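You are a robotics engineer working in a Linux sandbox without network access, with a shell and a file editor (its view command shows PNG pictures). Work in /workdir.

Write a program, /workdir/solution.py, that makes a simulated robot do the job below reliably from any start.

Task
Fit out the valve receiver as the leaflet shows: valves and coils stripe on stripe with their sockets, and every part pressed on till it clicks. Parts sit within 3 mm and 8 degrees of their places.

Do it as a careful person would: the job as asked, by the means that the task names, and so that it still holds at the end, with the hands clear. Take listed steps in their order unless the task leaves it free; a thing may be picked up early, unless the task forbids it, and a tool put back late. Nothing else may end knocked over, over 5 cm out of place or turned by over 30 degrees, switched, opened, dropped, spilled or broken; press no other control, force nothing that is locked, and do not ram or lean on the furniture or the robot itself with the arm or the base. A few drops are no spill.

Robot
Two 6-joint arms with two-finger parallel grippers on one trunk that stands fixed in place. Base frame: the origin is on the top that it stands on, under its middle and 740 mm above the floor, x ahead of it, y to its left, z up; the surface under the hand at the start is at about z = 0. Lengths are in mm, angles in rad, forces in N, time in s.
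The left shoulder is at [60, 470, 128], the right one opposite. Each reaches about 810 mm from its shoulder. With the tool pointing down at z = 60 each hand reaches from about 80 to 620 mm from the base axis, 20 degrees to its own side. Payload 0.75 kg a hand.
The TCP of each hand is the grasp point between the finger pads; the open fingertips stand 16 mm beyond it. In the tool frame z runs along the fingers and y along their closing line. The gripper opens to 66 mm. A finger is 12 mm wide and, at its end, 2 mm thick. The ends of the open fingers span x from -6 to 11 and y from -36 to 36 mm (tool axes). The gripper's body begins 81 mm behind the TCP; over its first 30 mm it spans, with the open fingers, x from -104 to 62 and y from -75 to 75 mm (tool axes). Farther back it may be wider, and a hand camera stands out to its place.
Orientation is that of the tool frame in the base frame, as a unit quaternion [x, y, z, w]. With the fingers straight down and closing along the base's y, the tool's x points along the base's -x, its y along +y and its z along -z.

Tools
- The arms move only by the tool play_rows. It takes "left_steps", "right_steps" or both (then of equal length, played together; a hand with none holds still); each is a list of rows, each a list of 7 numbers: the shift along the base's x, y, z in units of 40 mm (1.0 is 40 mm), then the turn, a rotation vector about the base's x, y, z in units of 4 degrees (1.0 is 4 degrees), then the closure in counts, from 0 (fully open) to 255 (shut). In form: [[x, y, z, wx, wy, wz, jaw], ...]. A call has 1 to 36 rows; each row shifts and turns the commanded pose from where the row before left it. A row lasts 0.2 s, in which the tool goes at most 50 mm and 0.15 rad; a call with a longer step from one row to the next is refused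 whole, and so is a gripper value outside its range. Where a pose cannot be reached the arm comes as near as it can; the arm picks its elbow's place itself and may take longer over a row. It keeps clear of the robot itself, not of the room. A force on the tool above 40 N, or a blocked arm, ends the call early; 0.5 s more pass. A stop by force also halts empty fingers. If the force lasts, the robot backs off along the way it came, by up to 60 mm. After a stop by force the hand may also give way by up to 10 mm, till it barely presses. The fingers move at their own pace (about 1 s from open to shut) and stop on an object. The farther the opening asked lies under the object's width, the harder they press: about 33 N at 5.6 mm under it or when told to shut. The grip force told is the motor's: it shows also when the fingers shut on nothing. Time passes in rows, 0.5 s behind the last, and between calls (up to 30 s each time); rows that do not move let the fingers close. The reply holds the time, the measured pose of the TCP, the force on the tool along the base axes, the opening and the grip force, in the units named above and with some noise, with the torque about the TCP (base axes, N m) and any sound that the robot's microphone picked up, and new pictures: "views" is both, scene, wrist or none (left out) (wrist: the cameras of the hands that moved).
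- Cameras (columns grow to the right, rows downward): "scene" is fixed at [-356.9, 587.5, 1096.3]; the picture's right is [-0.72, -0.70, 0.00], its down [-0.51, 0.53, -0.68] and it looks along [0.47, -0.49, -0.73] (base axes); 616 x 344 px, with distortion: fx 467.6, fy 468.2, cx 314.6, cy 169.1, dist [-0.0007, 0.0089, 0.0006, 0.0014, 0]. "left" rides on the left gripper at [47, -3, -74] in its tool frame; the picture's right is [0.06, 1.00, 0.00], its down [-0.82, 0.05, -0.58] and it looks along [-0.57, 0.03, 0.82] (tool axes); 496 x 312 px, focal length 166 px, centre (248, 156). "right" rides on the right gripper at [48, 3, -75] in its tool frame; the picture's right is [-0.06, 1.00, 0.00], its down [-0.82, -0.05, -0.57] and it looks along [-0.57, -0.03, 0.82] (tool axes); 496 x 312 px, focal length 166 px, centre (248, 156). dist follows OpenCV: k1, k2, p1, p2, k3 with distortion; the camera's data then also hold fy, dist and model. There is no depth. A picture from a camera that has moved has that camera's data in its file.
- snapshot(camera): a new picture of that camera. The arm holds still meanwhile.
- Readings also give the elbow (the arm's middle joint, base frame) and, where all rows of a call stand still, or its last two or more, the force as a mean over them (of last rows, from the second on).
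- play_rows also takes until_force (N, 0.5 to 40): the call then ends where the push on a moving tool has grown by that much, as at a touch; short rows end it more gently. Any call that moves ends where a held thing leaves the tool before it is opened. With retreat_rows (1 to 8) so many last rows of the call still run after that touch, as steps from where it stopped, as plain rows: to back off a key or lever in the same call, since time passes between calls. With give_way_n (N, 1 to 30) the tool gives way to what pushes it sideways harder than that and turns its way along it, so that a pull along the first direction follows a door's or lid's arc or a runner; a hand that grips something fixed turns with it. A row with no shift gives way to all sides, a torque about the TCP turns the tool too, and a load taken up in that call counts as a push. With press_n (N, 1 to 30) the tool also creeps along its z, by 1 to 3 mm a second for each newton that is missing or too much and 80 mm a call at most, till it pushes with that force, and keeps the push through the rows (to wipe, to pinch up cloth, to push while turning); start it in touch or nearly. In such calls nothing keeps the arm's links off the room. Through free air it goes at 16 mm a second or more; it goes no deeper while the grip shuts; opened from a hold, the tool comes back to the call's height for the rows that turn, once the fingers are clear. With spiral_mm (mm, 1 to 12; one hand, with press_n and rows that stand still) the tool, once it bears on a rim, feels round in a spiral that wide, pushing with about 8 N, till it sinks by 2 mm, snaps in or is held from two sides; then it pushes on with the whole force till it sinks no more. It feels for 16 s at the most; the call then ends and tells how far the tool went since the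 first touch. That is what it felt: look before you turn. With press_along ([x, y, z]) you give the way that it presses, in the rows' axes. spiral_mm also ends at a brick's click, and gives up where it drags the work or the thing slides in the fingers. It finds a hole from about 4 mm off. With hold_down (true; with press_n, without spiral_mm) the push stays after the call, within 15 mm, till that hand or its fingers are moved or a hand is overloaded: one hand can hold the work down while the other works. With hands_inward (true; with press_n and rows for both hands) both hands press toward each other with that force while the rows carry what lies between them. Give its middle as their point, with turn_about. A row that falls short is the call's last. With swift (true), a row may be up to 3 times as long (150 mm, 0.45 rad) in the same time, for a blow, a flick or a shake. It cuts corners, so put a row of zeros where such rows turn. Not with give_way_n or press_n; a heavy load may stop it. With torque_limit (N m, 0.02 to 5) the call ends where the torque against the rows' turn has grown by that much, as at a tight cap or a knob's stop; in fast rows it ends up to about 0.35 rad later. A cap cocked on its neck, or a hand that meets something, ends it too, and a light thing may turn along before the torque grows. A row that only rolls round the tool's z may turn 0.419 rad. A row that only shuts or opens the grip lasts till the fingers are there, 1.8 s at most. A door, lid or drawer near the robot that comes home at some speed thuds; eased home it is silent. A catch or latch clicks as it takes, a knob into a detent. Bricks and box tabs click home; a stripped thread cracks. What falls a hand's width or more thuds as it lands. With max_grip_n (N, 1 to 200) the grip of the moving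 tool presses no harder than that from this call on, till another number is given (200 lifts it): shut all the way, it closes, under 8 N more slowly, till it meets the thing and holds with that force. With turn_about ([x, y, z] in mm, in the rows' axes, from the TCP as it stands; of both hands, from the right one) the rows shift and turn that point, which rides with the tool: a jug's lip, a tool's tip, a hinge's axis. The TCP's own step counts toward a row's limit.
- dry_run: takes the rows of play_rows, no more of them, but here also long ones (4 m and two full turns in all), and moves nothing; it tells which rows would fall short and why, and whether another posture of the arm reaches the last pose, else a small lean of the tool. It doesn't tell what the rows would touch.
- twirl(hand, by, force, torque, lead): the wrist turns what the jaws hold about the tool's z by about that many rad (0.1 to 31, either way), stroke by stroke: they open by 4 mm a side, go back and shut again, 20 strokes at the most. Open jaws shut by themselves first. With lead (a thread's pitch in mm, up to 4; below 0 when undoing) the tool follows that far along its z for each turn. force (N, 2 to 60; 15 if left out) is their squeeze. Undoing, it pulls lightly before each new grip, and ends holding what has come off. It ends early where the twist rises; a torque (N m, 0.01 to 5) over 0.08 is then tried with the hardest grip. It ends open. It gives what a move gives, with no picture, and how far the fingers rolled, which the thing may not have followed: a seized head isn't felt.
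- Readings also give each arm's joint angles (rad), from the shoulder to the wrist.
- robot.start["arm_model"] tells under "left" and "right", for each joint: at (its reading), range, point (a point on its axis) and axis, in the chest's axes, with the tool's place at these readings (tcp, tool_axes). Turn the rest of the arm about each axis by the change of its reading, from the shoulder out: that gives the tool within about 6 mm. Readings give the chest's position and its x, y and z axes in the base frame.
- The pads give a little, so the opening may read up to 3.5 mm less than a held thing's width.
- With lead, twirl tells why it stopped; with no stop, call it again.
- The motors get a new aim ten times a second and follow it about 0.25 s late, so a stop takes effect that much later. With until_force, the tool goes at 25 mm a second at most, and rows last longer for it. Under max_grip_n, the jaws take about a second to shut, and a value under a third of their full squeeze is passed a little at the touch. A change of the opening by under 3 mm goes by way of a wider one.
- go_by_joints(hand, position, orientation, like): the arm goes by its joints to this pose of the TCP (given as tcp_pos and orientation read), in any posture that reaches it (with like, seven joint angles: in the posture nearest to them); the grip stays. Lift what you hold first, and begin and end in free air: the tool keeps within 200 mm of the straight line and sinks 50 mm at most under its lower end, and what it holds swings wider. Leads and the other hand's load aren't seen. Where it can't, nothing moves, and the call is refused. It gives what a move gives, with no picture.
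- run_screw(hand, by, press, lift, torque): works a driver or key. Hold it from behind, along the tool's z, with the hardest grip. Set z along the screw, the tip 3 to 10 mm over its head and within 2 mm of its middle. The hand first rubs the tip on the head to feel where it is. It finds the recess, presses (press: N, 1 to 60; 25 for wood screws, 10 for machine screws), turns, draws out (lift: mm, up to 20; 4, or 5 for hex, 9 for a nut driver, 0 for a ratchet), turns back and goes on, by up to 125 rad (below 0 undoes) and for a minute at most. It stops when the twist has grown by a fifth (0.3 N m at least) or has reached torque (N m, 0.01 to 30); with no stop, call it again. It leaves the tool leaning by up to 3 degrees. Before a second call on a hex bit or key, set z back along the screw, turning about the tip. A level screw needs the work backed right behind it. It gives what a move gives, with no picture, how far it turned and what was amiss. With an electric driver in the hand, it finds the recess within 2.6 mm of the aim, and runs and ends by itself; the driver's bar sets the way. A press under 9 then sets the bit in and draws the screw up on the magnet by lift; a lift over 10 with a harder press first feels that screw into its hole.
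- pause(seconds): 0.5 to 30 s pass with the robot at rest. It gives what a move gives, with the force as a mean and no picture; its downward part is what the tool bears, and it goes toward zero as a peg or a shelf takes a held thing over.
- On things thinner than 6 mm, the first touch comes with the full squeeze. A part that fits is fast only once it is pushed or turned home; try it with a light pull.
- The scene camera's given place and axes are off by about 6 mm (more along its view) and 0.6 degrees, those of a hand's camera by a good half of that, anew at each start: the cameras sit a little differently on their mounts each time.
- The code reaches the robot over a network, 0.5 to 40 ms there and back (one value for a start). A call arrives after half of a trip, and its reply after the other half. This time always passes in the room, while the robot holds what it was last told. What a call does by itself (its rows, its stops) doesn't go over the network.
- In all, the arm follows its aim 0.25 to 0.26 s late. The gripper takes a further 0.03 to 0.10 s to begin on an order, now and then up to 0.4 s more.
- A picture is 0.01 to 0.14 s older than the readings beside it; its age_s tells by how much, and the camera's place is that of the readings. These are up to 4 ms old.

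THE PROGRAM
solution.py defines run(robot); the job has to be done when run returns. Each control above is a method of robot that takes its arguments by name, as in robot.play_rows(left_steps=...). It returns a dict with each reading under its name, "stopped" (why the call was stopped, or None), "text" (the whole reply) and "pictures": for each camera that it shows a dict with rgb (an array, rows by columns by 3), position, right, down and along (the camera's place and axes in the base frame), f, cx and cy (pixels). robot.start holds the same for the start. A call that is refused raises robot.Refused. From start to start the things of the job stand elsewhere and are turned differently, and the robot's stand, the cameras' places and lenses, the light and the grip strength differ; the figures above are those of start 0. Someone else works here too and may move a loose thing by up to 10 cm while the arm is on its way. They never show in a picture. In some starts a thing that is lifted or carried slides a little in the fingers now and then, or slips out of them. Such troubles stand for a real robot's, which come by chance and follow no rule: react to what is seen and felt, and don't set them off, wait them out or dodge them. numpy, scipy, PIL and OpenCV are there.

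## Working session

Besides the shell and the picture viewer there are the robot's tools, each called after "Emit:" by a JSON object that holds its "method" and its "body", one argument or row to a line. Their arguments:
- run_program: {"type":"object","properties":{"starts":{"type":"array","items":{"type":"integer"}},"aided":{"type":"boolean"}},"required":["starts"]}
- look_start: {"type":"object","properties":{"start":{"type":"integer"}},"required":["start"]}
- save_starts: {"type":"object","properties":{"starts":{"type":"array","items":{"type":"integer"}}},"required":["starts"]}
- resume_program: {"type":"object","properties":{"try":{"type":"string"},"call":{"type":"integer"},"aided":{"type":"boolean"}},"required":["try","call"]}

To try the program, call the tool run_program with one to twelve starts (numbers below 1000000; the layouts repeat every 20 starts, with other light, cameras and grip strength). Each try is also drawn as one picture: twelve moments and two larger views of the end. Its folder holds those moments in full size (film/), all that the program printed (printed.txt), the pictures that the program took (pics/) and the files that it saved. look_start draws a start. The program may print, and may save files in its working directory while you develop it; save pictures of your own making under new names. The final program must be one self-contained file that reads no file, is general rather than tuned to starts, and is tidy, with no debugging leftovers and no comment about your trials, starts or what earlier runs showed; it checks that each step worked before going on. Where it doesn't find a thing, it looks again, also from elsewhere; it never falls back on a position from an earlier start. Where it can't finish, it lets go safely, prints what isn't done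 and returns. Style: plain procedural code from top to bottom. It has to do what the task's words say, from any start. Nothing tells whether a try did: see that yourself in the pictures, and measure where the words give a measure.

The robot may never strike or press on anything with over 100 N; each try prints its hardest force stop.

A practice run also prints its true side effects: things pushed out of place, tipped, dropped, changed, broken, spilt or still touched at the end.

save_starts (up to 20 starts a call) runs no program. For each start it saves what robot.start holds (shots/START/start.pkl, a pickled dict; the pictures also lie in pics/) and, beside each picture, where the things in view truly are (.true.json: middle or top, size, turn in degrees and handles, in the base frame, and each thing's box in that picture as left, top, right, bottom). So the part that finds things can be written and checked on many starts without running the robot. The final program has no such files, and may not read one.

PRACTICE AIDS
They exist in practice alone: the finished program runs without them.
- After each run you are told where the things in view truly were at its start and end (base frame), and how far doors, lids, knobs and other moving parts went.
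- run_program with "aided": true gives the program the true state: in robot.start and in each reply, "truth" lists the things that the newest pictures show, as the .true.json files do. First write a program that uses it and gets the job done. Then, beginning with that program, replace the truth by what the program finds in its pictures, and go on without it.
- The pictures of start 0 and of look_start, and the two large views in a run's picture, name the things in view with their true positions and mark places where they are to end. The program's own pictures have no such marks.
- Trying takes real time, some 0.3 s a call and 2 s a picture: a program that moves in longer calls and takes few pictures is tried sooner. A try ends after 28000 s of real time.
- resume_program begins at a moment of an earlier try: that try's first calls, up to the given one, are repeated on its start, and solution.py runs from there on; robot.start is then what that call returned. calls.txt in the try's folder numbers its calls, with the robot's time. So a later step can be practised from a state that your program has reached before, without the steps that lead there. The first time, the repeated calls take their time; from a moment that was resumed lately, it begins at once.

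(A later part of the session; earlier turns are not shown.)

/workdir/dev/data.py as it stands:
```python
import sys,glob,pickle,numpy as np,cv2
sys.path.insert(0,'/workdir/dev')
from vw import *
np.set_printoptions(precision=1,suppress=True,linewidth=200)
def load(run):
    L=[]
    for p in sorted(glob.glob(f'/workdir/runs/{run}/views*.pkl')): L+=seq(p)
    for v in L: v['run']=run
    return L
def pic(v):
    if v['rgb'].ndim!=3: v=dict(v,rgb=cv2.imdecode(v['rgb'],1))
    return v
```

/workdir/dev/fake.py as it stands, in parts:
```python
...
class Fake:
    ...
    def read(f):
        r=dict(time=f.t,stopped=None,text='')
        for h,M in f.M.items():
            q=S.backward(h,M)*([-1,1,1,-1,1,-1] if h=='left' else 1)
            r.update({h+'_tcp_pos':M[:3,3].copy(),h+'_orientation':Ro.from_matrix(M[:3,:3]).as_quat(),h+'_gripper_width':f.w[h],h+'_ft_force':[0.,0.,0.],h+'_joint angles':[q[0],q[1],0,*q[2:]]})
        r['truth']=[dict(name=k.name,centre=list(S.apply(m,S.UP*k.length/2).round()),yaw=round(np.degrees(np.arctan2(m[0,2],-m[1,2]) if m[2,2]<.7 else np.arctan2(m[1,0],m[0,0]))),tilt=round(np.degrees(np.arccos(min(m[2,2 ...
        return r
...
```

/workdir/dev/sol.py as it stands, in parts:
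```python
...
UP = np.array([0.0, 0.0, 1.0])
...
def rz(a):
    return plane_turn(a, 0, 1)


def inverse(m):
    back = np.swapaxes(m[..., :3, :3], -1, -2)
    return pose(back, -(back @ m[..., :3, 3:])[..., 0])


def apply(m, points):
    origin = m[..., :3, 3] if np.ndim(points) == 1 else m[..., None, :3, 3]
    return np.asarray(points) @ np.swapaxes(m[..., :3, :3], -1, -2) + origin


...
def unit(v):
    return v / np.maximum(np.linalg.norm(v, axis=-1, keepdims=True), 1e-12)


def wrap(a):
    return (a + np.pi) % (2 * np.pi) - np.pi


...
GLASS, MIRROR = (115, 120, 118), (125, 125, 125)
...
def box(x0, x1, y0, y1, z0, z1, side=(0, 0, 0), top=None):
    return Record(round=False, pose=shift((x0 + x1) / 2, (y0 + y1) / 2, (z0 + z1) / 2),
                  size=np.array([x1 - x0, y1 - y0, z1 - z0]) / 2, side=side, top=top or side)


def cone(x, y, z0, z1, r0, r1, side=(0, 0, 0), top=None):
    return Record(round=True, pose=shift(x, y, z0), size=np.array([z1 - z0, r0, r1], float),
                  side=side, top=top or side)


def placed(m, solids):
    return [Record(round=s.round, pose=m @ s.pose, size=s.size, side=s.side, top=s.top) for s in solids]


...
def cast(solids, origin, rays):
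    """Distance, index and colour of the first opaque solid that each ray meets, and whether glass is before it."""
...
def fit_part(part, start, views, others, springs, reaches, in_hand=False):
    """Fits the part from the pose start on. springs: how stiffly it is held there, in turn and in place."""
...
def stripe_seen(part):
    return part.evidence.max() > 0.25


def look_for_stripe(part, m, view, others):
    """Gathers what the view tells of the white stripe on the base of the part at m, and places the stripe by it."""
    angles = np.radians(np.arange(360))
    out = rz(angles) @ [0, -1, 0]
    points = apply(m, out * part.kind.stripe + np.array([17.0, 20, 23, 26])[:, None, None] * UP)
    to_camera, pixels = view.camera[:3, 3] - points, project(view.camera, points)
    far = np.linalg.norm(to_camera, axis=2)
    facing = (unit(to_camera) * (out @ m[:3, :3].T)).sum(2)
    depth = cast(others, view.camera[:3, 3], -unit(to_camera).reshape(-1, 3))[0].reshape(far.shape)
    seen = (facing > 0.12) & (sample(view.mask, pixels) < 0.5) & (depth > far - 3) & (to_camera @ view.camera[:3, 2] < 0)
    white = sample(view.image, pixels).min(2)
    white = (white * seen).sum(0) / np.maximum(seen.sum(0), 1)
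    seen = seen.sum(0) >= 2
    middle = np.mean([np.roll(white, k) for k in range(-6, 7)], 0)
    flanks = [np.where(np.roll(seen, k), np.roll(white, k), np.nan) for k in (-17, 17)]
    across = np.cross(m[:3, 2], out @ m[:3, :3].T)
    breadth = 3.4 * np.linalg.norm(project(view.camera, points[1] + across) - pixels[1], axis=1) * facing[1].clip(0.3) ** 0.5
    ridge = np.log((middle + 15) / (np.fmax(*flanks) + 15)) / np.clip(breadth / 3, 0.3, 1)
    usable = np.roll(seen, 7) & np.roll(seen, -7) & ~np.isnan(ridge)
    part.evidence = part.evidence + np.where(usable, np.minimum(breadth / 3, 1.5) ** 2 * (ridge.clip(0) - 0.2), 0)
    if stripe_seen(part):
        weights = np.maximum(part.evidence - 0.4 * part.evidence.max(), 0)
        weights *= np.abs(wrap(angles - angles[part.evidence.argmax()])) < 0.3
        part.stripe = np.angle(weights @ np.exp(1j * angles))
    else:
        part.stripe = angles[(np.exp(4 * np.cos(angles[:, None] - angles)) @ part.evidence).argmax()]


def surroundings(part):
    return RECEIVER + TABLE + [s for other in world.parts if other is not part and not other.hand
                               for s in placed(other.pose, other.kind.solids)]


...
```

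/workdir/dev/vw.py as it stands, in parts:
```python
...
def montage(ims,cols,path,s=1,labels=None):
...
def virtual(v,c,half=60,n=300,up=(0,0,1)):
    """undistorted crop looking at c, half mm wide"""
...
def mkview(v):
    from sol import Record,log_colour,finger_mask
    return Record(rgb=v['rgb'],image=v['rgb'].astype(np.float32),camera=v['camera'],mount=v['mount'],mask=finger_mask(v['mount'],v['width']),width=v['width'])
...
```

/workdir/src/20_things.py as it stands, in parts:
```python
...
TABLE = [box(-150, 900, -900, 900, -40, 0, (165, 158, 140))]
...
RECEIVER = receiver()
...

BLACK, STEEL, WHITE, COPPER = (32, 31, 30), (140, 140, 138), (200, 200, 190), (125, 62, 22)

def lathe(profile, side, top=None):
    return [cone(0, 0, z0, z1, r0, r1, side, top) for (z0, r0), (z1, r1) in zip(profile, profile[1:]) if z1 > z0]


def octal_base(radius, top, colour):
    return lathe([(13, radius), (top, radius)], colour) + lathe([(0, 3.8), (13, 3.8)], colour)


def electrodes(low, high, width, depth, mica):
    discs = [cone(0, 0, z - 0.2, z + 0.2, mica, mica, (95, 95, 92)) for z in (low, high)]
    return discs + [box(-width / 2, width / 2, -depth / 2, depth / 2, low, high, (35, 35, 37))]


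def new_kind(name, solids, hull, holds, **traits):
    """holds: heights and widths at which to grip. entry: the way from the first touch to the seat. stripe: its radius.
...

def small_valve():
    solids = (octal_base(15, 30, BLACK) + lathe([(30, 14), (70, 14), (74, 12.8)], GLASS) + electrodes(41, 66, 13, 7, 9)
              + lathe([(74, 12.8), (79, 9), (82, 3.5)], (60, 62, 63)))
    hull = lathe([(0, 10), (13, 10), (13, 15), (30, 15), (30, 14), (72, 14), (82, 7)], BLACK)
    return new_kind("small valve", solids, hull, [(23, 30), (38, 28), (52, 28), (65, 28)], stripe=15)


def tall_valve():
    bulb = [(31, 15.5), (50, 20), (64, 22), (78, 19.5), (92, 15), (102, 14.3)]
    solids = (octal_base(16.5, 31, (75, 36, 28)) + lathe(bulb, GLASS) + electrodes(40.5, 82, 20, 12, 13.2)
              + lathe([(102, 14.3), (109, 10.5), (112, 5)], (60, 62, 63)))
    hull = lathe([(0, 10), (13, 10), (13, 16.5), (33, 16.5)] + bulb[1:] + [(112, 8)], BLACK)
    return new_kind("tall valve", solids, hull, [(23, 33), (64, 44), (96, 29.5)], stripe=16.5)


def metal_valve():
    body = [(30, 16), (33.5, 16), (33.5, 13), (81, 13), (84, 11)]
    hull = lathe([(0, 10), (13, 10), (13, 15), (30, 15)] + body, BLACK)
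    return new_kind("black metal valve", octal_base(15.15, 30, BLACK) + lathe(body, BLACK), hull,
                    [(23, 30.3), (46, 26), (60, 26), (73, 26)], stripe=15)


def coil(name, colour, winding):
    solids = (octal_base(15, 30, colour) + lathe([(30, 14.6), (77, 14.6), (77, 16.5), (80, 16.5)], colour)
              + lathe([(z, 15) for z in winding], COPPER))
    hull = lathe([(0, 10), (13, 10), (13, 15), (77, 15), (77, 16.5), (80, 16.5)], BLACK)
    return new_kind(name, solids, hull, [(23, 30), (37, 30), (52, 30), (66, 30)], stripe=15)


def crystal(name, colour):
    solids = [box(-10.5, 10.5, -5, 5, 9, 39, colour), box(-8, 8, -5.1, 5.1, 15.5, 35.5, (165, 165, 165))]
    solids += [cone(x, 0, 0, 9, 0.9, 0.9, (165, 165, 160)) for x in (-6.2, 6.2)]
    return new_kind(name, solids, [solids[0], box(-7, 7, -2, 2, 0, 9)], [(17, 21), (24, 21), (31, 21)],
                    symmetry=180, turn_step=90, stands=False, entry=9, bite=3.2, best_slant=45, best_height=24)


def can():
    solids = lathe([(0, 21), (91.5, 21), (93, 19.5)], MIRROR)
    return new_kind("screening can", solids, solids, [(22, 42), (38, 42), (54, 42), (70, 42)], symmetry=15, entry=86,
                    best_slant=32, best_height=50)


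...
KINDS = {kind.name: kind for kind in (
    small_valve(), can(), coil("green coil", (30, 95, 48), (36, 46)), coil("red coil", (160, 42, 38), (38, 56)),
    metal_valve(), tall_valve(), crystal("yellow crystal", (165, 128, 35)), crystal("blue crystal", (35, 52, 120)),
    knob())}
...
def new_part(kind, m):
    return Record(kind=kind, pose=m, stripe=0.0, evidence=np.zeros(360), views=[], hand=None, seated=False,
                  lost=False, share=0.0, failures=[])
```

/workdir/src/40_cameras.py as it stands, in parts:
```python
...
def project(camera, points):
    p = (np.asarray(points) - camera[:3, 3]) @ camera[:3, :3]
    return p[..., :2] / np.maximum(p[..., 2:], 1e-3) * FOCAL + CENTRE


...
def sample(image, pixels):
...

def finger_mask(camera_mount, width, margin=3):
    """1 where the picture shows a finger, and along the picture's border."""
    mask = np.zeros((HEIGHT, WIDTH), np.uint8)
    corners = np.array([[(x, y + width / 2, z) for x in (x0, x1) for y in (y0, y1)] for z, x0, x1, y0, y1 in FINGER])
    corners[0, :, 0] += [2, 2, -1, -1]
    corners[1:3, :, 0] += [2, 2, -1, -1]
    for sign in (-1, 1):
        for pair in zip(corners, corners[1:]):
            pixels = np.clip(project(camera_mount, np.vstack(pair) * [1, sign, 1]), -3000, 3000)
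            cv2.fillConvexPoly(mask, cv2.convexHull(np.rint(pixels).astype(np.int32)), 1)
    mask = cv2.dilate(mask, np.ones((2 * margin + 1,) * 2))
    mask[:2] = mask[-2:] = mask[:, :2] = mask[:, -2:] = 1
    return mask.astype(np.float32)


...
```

View /workdir/v/a.png

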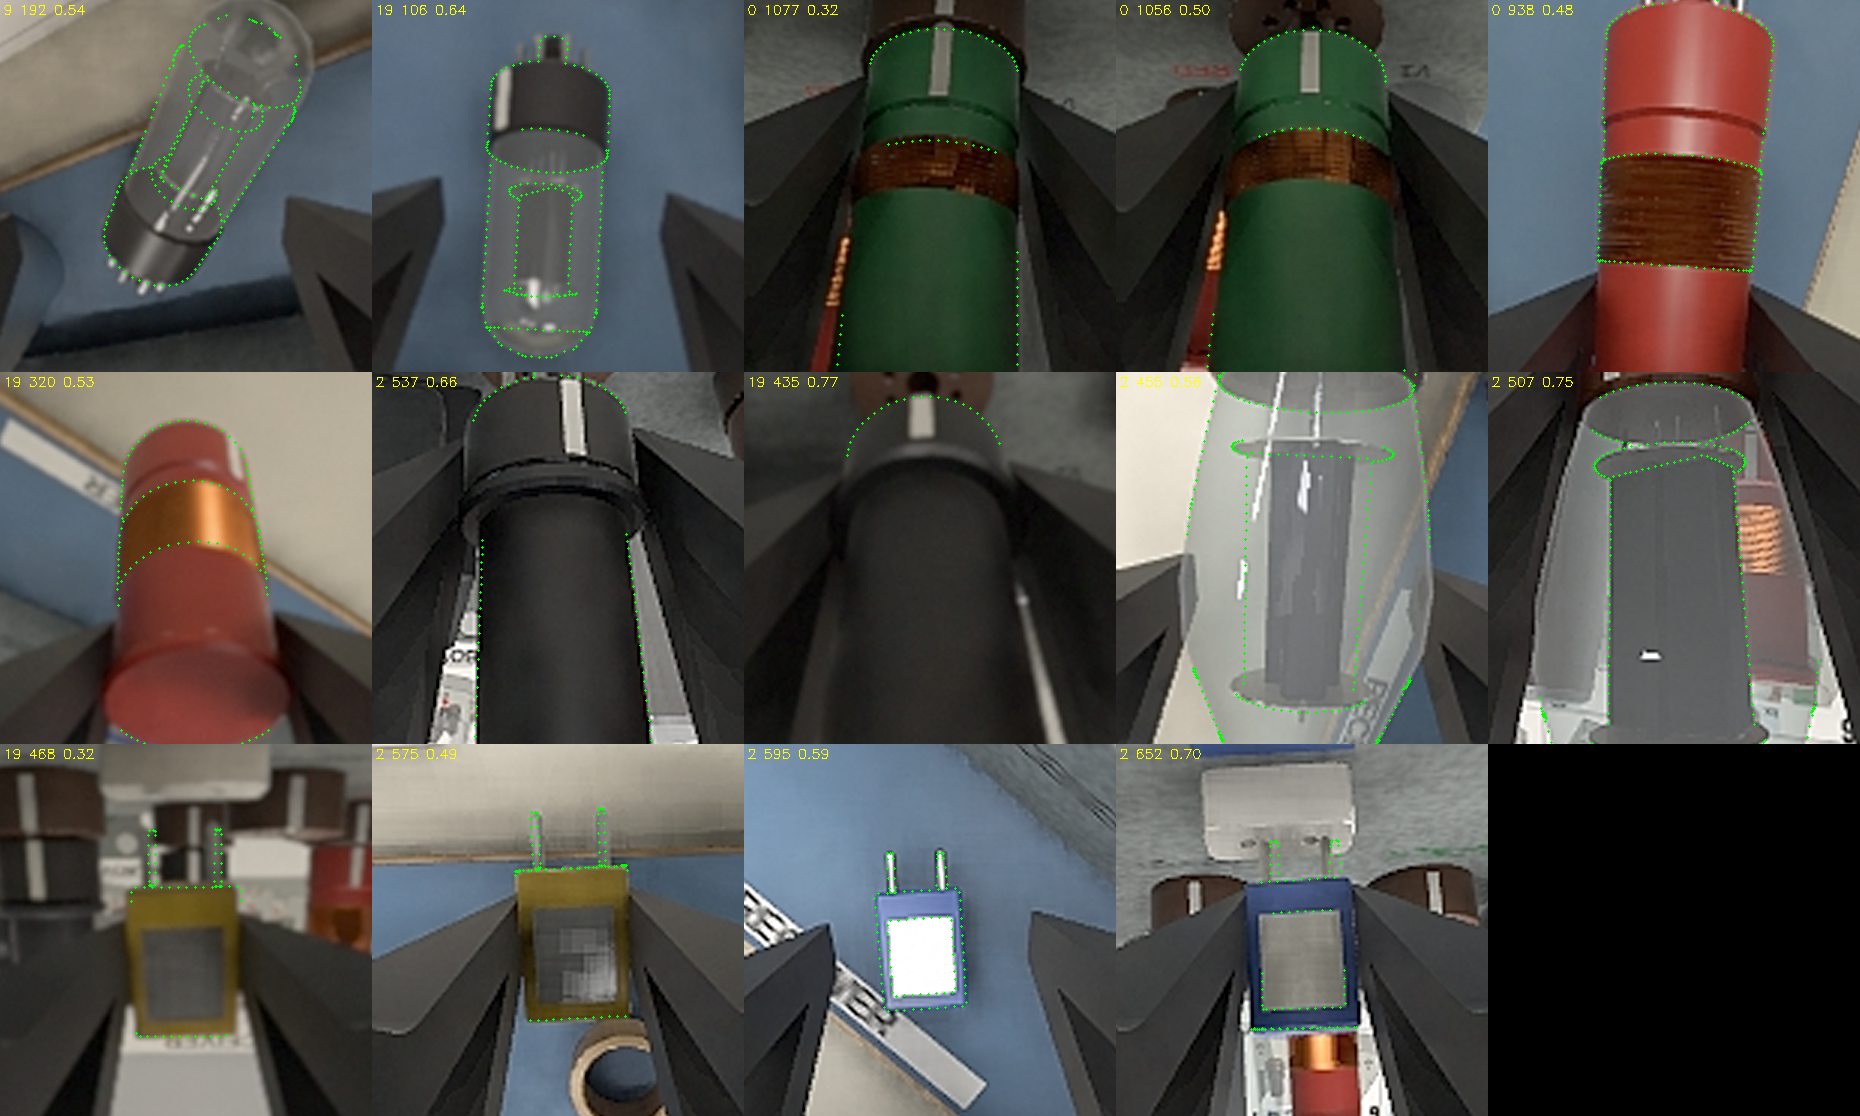

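```bash
cd /workdir; cat > dev/ed.py <<'E'
def sub(path,old,new):
    path='/workdir/'+path;s=open(path).read();assert s.count(old)==1,(path,old,s.count(old));open(path,'w').write(s.replace(old,new))
def between(path,a,b,new):
    path='/workdir/'+path;s=open(path).read();i=s.index(a);j=s.index(b,i+1) if b else len(s);open(path,'w').write(s[:i]+new+s[j:])
E
python3 - <<'E'
import sys;sys.path.insert(0,'dev')
from ed import *
t='src/20_things.py'
between(t,'def octal_base','def electrodes','''def octal_base(radius, colour):
    return lathe([(14.7, radius), (30.6, radius)], colour) + lathe([(1, 3.7), (14.7, 3.7)], colour)


''')
between(t,'def small_valve','def can()','''def small_valve():
    solids = (octal_base(15.25, BLACK) + lathe([(30.6, 14.2), (70.8, 14.1), (75.5, 12.8)], GLASS)
              + electrodes(41.2, 66.5, 12.7, 7, 9) + lathe([(75.5, 12.7), (79.6, 9.3), (82.1, 3.7)], (60, 62, 63)))
    hull = lathe([(0, 10), (14, 10), (14, 15), (30, 15), (30, 14), (72, 14), (82, 7)], BLACK)
    return new_kind("small valve", solids, hull, [(23, 30), (38, 28), (52, 28), (65, 28)], stripe=15.3)


def tall_valve():
    bulb = [(30.6, 15.3), (50, 20), (64, 22.2), (78, 20), (91, 15.3), (102, 14.4)]
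    solids = (octal_base(16.6, (75, 36, 28)) + lathe(bulb, GLASS) + electrodes(40.8, 82.2, 20, 10, 13.1)
              + lathe([(102, 14.3), (109, 10.5), (112, 5)], (60, 62, 63)))
    hull = lathe([(0, 10), (14, 10), (14, 16.5), (34, 16.5)] + bulb[1:] + [(112, 8)], BLACK)
    return new_kind("tall valve", solids, hull, [(23, 33), (64, 44), (96, 29.5)], stripe=16.6)


def metal_valve():
    body = [(30.6, 16.5), (33.7, 16.5), (33.7, 12.9), (81, 12.9), (84.3, 10.8)]
    hull = lathe([(0, 10), (14, 10), (14, 15), (30.6, 15)] + body, BLACK)
    return new_kind("black metal valve", octal_base(15.3, BLACK) + lathe(body, BLACK), hull,
                    [(22, 30.3), (46, 26), (60, 26), (73, 26)], stripe=15.3)


def coil(name, colour, winding):
    solids = (octal_base(15.3, colour) + lathe([(30.6, 15), (78, 15), (78, 16.8), (80.3, 16.8)], colour)
              + lathe([(z, 15.4) for z in winding], COPPER))
    hull = lathe([(0, 10), (14, 10), (14, 15), (77, 15), (77, 16.5), (80, 16.5)], BLACK)
    return new_kind(name, solids, hull, [(23, 30), (37, 30), (52, 30), (66, 30)], stripe=15.3)


def crystal(name, colour):
    solids = [box(-10.1, 10.1, -4.8, 4.8, 10.2, 38.8, colour), box(-7.8, 7.8, -5, 5, 16.4, 35.1, MIRROR)]
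    solids += [cone(x, 0, 0.3, 10.2, 0.8, 0.8, MIRROR) for x in (-6.2, 6.2)]
    return new_kind(name, solids, [solids[0], box(-7, 7, -2, 2, 0, 10)], [(18, 20), (24, 20), (31, 20)],
                    symmetry=180, turn_step=90, stands=False, entry=9, bite=3.2, best_slant=45, best_height=24)


''')
sub(t,'(36, 46)','(37.5, 47)');sub(t,'(38, 56)','(37.2, 55.2)');sub(t,'(160, 42, 38)','(140, 36, 32)');sub(t,'(30, 95, 48)','(28, 85, 42)');sub(t,'(125, 62, 22)','(100, 50, 18)');sub(t,'(165, 128, 35)','(140, 108, 25)');sub(t,'(35, 52, 120)','(30, 44, 100)')
sub(t,'(91.5, 21), (93, 19.5)','(91.5, 21.1), (93, 19.5)');sub(t,'lathe([(0, 21), ','lathe([(0, 21.1), ')
sub('src/40_cameras.py','margin=3','margin=2')
f='src/45_fitting.py'
between(f,'def look_for_stripe','def surroundings','''def stripe_signs(part, m, view, others):
    """For each degree round the base of the part at m, how much the view speaks for or against a stripe there."""
    out = rz(np.radians(np.arange(360))) @ [0, -1, 0]
    points = apply(m, out * part.kind.stripe + np.array([18.5, 21, 23.5, 26])[:, None, None] * UP)
    to_camera, pixels = view.camera[:3, 3] - points, project(view.camera, points)
    far = np.linalg.norm(to_camera, axis=2)
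    facing = (unit(to_camera) * (out @ m[:3, :3].T)).sum(2)
    depth = cast(others, view.camera[:3, 3], -unit(to_camera).reshape(-1, 3))[0].reshape(far.shape)
    seen = (facing > 0.1) & (sample(view.mask, pixels) < 0.5) & (depth > far - 3) & (to_camera @ view.camera[:3, 2] < 0)
    white = (sample(view.image, pixels).min(2) * seen).sum(0) / np.maximum(seen.sum(0), 1)
    seen, degrees = seen.sum(0) >= 2, np.arange(360)
    along, step = unit(pixels[3] - pixels[0]), np.roll(pixels[1], 1, 0) - pixels[1]
    scale = np.maximum(np.abs(along[:, 0] * step[:, 1] - along[:, 1] * step[:, 0]), 0.03)
    gap = np.minimum(6.5 + 1.7 / scale, 26).astype(int)
    flanks = [np.where(seen[k], white[k], np.nan) for k in ((degrees - gap) % 360, (degrees + gap) % 360)]
    middle = np.mean([np.roll(white, k) for k in range(-5, 6)], 0)
    ridge = np.log((middle + 15) / (np.fmax(*flanks) + 15)) * np.where(np.isnan(sum(flanks)), 0.6, 1)
    usable = np.roll(seen, 6) & np.roll(seen, -6) & ~np.isnan(ridge)
    return np.where(usable, np.minimum(scale / 0.25, 1.2) ** 2 * (ridge.clip(0) - 0.35), 0)


def look_for_stripe(part, m, view, others):
    """Gathers what the view tells of the white stripe, and places the stripe where it is seen or may be hidden."""
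    angles = np.radians(np.arange(360))
    part.evidence = part.evidence + stripe_signs(part, m, view, others)
    if stripe_seen(part):
        weights = np.maximum(part.evidence - 0.3 * part.evidence.max(), 0)
        weights *= np.abs(wrap(angles - angles[part.evidence.argmax()])) < 0.3
        part.stripe = np.angle(weights @ np.exp(1j * angles))
    else:
        part.stripe = angles[(np.exp(4 * np.cos(angles[:, None] - angles)) @ part.evidence).argmax()]


''')
E
python3 dev/build.py dev/aided.py
cat > dev/t_stripe.py <<'E'
import sys;sys.path.insert(0,'/workdir/dev')
from data import *
from sol import *
cv2.setNumThreads(1)
ALL=sum([load(r) for r in ('014_start2','014_start9','014_start0','014_start19')],[])
print({t['name']:t['size'] for v in ALL[:14] for t in v['truth'] if t['name'] in KINDS})
rows=[];bad=[]
for v in ALL:
    c_=[(v['held'][0],v['camera']@inverse(v['mount'])@v['held'][1],True)] if v['held'] else []
    c_+=[(n,m,False) for n,m,s,se,h in v['parts'] if not h and not se and (v['by']!='look_over' or v['n']%3==0)]
    for n,m,held in c_:
        K=KINDS[n];c=apply(m,UP*K.length/2);T=[t for t in v['truth'] if t['name']==n and np.linalg.norm(c-t['centre'])<9];px=project(v['camera'],apply(m,UP*22))
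        if not K.stripe or not T or np.linalg.norm(c-v['camera'][:3,3])>230 or not(20<px[0]<476 and 10<px[1]<(300 if held else 140)): continue
        V=mkview(pic(v));p=new_part(K,None);m=m.copy();m[:3,3]+=T[0]['centre']-c
        oth=RECEIVER+TABLE+[s for n2,m2,_,_,h in v['parts'] if not h and np.linalg.norm(m2[:3,3]-m[:3,3])>20 for s in placed(m2,KINDS[n2].solids)]
        m,sh=fit_part(p,m,[V],oth,(200,200,200,.05,.05,.05),(6,4,3,2,1.5))
        if sh[0]<.4: continue
        s=stripe_signs(p,m,V,oth);look_for_stripe(p,m,V,oth)
        if T[0]['tilt']<20:
            d=rz(np.radians(T[0]['yaw']))@[0,-1,0]@m[:3,:3];a=np.degrees(np.arctan2(d[0],-d[1]))%360;near=abs((np.arange(360)-a+180)%360-180)<16
            o=apply(inverse(m),V.camera[:3,3]);aside=abs((np.degrees(np.arctan2(o[0],-o[1]))-a+180)%360-180)
            rows.append((held,aside,np.linalg.norm(o-UP*22),s[near].max(),s[~near].max(),(np.degrees(p.stripe)-a+180)%360-180));f=s[~near].max()
        else: f=s.max()
        if f>.12: bad.append((f,v,V,m,s.argmax()))
R=np.array(rows)
for h in (1,0):
    for lo,hi in ((0,30),(30,50),(50,70)):
        k=(R[:,0]==h)&(R[:,1]>=lo)&(R[:,1]<hi);print('held',h,'aside',lo,hi,k.sum(),'score',np.percentile(R[k,3],[0,10,50,90]).round(2).tolist() if k.any() else '','err',np.percentile(R[k&(R[:,3]>.2),5],[0,10,50,90,100]) if (k&(R[:,3]>.2)).any() else '')
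print('false',np.percentile(R[:,4],[50,90,97,100]).round(2).tolist(),len(bad))
bad.sort(key=lambda b:-b[0]);bad=bad[:36];ims=[]
for f,v,V,m,a in bad:
    P=apply(m,rz(np.radians(a))@[0,-15,0]+UP*12);im=virtual(dict(camera=V.camera,rgb=V.rgb),apply(m,UP*22),26,130,m[:3,2])[0];ims.append(im)
montage(ims,12,'/workdir/v/a.png',1,['%s %d %.2f'%(v['run'][9:],v['n'],f) for f,v,*_ in bad])
E
time python3 dev/t_stripe.py
```

```text
{'small valve': [30.0, 30.0, 82.0], 'tall valve': [42.0, 45.0, 112.0], 'black metal valve': [32.0, 32.0, 84.0], 'red coil': [33.0, 33.0, 80.0], 'green coil': [33.0, 33.0, 80.0], 'blue crystal': [21.0, 10.0, 39.0], 'screening can': [42.0, 42.0, 93.0], 'fluted knob': [30.0, 30.0, 21.0], 'yellow crystal': [21.0, 10.0, 39.0]}
held 1 aside 0 30 40 score [0.63, 0.86, 1.18, 1.44] err [-6.5 -0.9  0.1  1.4  3.3]
held 1 aside 30 50 21 score [0.06, 0.19, 0.91, 1.35] err [-131.9    1.6    3.1    4.1    4.2]
held 1 aside 50 70 0 score  err 
held 0 aside 0 30 25 score [0.44, 0.63, 0.92, 1.3] err [-1.3 -0.8  0.1  1.2  1.2]
held 0 aside 30 50 7 score [0.02, 0.04, 0.24, 1.02] err [  0.5   0.6   1.5  91.7 130. ]
held 0 aside 50 70 2 score [0.0, 0.01, 0.05, 0.09] err 
false [0.0, 0.0, 0.01, 0.03] 14
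real	0m11.455s
user	0m11.417s
sys	0m0.120s
```

View /workdir/v/a.png

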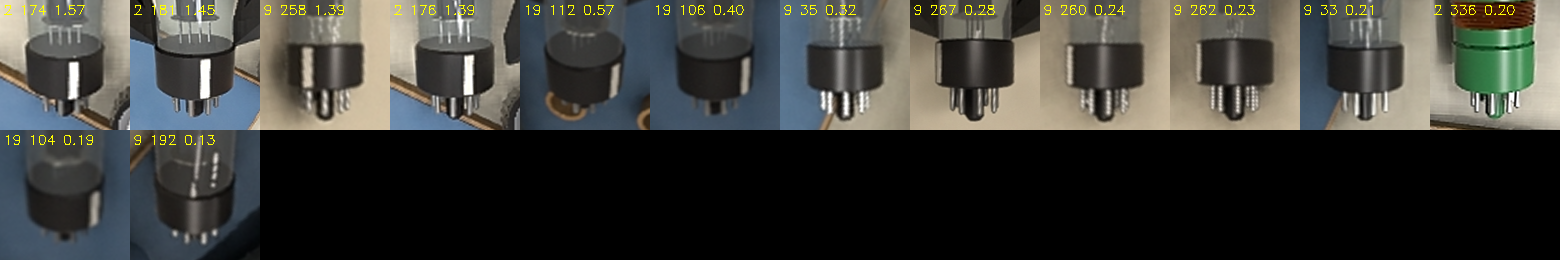

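```bash
cd /workdir; python3 - <<'E'
import sys;sys.path.insert(0,'dev')
from ed import *
f='src/45_fitting.py'
sub(f,'ridge.clip(0) - 0.35','ridge.clip(0) - 0.42');sub(f,'part.evidence.max() > 0.25','part.evidence.max() > 0.35')
t='src/20_things.py'
s=open(t).read().replace('stripe=15.3','stripe=15.7').replace('stripe=16.6','stripe=17');open(t,'w').write(s)
E
python3 dev/build.py dev/aided.py
cat > /tmp/a.py <<'E'
import sys;sys.path.insert(0,'/workdir/dev')
from data import *
from sol import *
ims=[];lab=[]
for r,c0 in (('014_start0',0),('014_start19',0),('014_start9',0)):
    L=load(r);T=[t for v in L[:14] for t in v['truth'] if t['name']=='screening can' and t['tilt']>45]
    if not T: continue
    t=T[0];c=np.array(t['centre'],float);ax=rz(np.radians(t['yaw']))@[0,-1,0];print(r,t)
    V=[v for v in L if any(np.linalg.norm(c-u['centre'])<3 for u in v['truth']) and 30<project(v['camera'],c)[0]<466 and 10<project(v['camera'],c)[1]<170]
    V.sort(key=lambda v:np.linalg.norm(v['camera'][:3,3]-c));V=V[:2]+V[2::max(1,len(V)//8)][:6]
    for v in V:
        v=pic(v);ims.append(virtual(v,c,62,220,ax)[0]);d=v['camera'][:3,3]-c;lab.append('%s %d d%d a%d'%(r[9:],v['n'],np.linalg.norm(d),np.degrees(np.arcsin(unit(d)@ax))))
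montage(ims,8,'/workdir/v/a.png',1,lab)
E
python3 /tmp/a.py
```

```text
014_start0 {'name': 'screening can', 'centre': [162.0, 135.0, 20.0], 'size': [42.0, 42.0, 93.0], 'yaw': 98.0, 'tilt': 90, 'foot_top_z': [-8.0, 49.0]}
014_start19 {'name': 'screening can', 'centre': [588.0, 202.0, 20.0], 'size': [42.0, 42.0, 93.0], 'yaw': -88.0, 'tilt': 89, 'foot_top_z': [-8.0, 48.0]}
```

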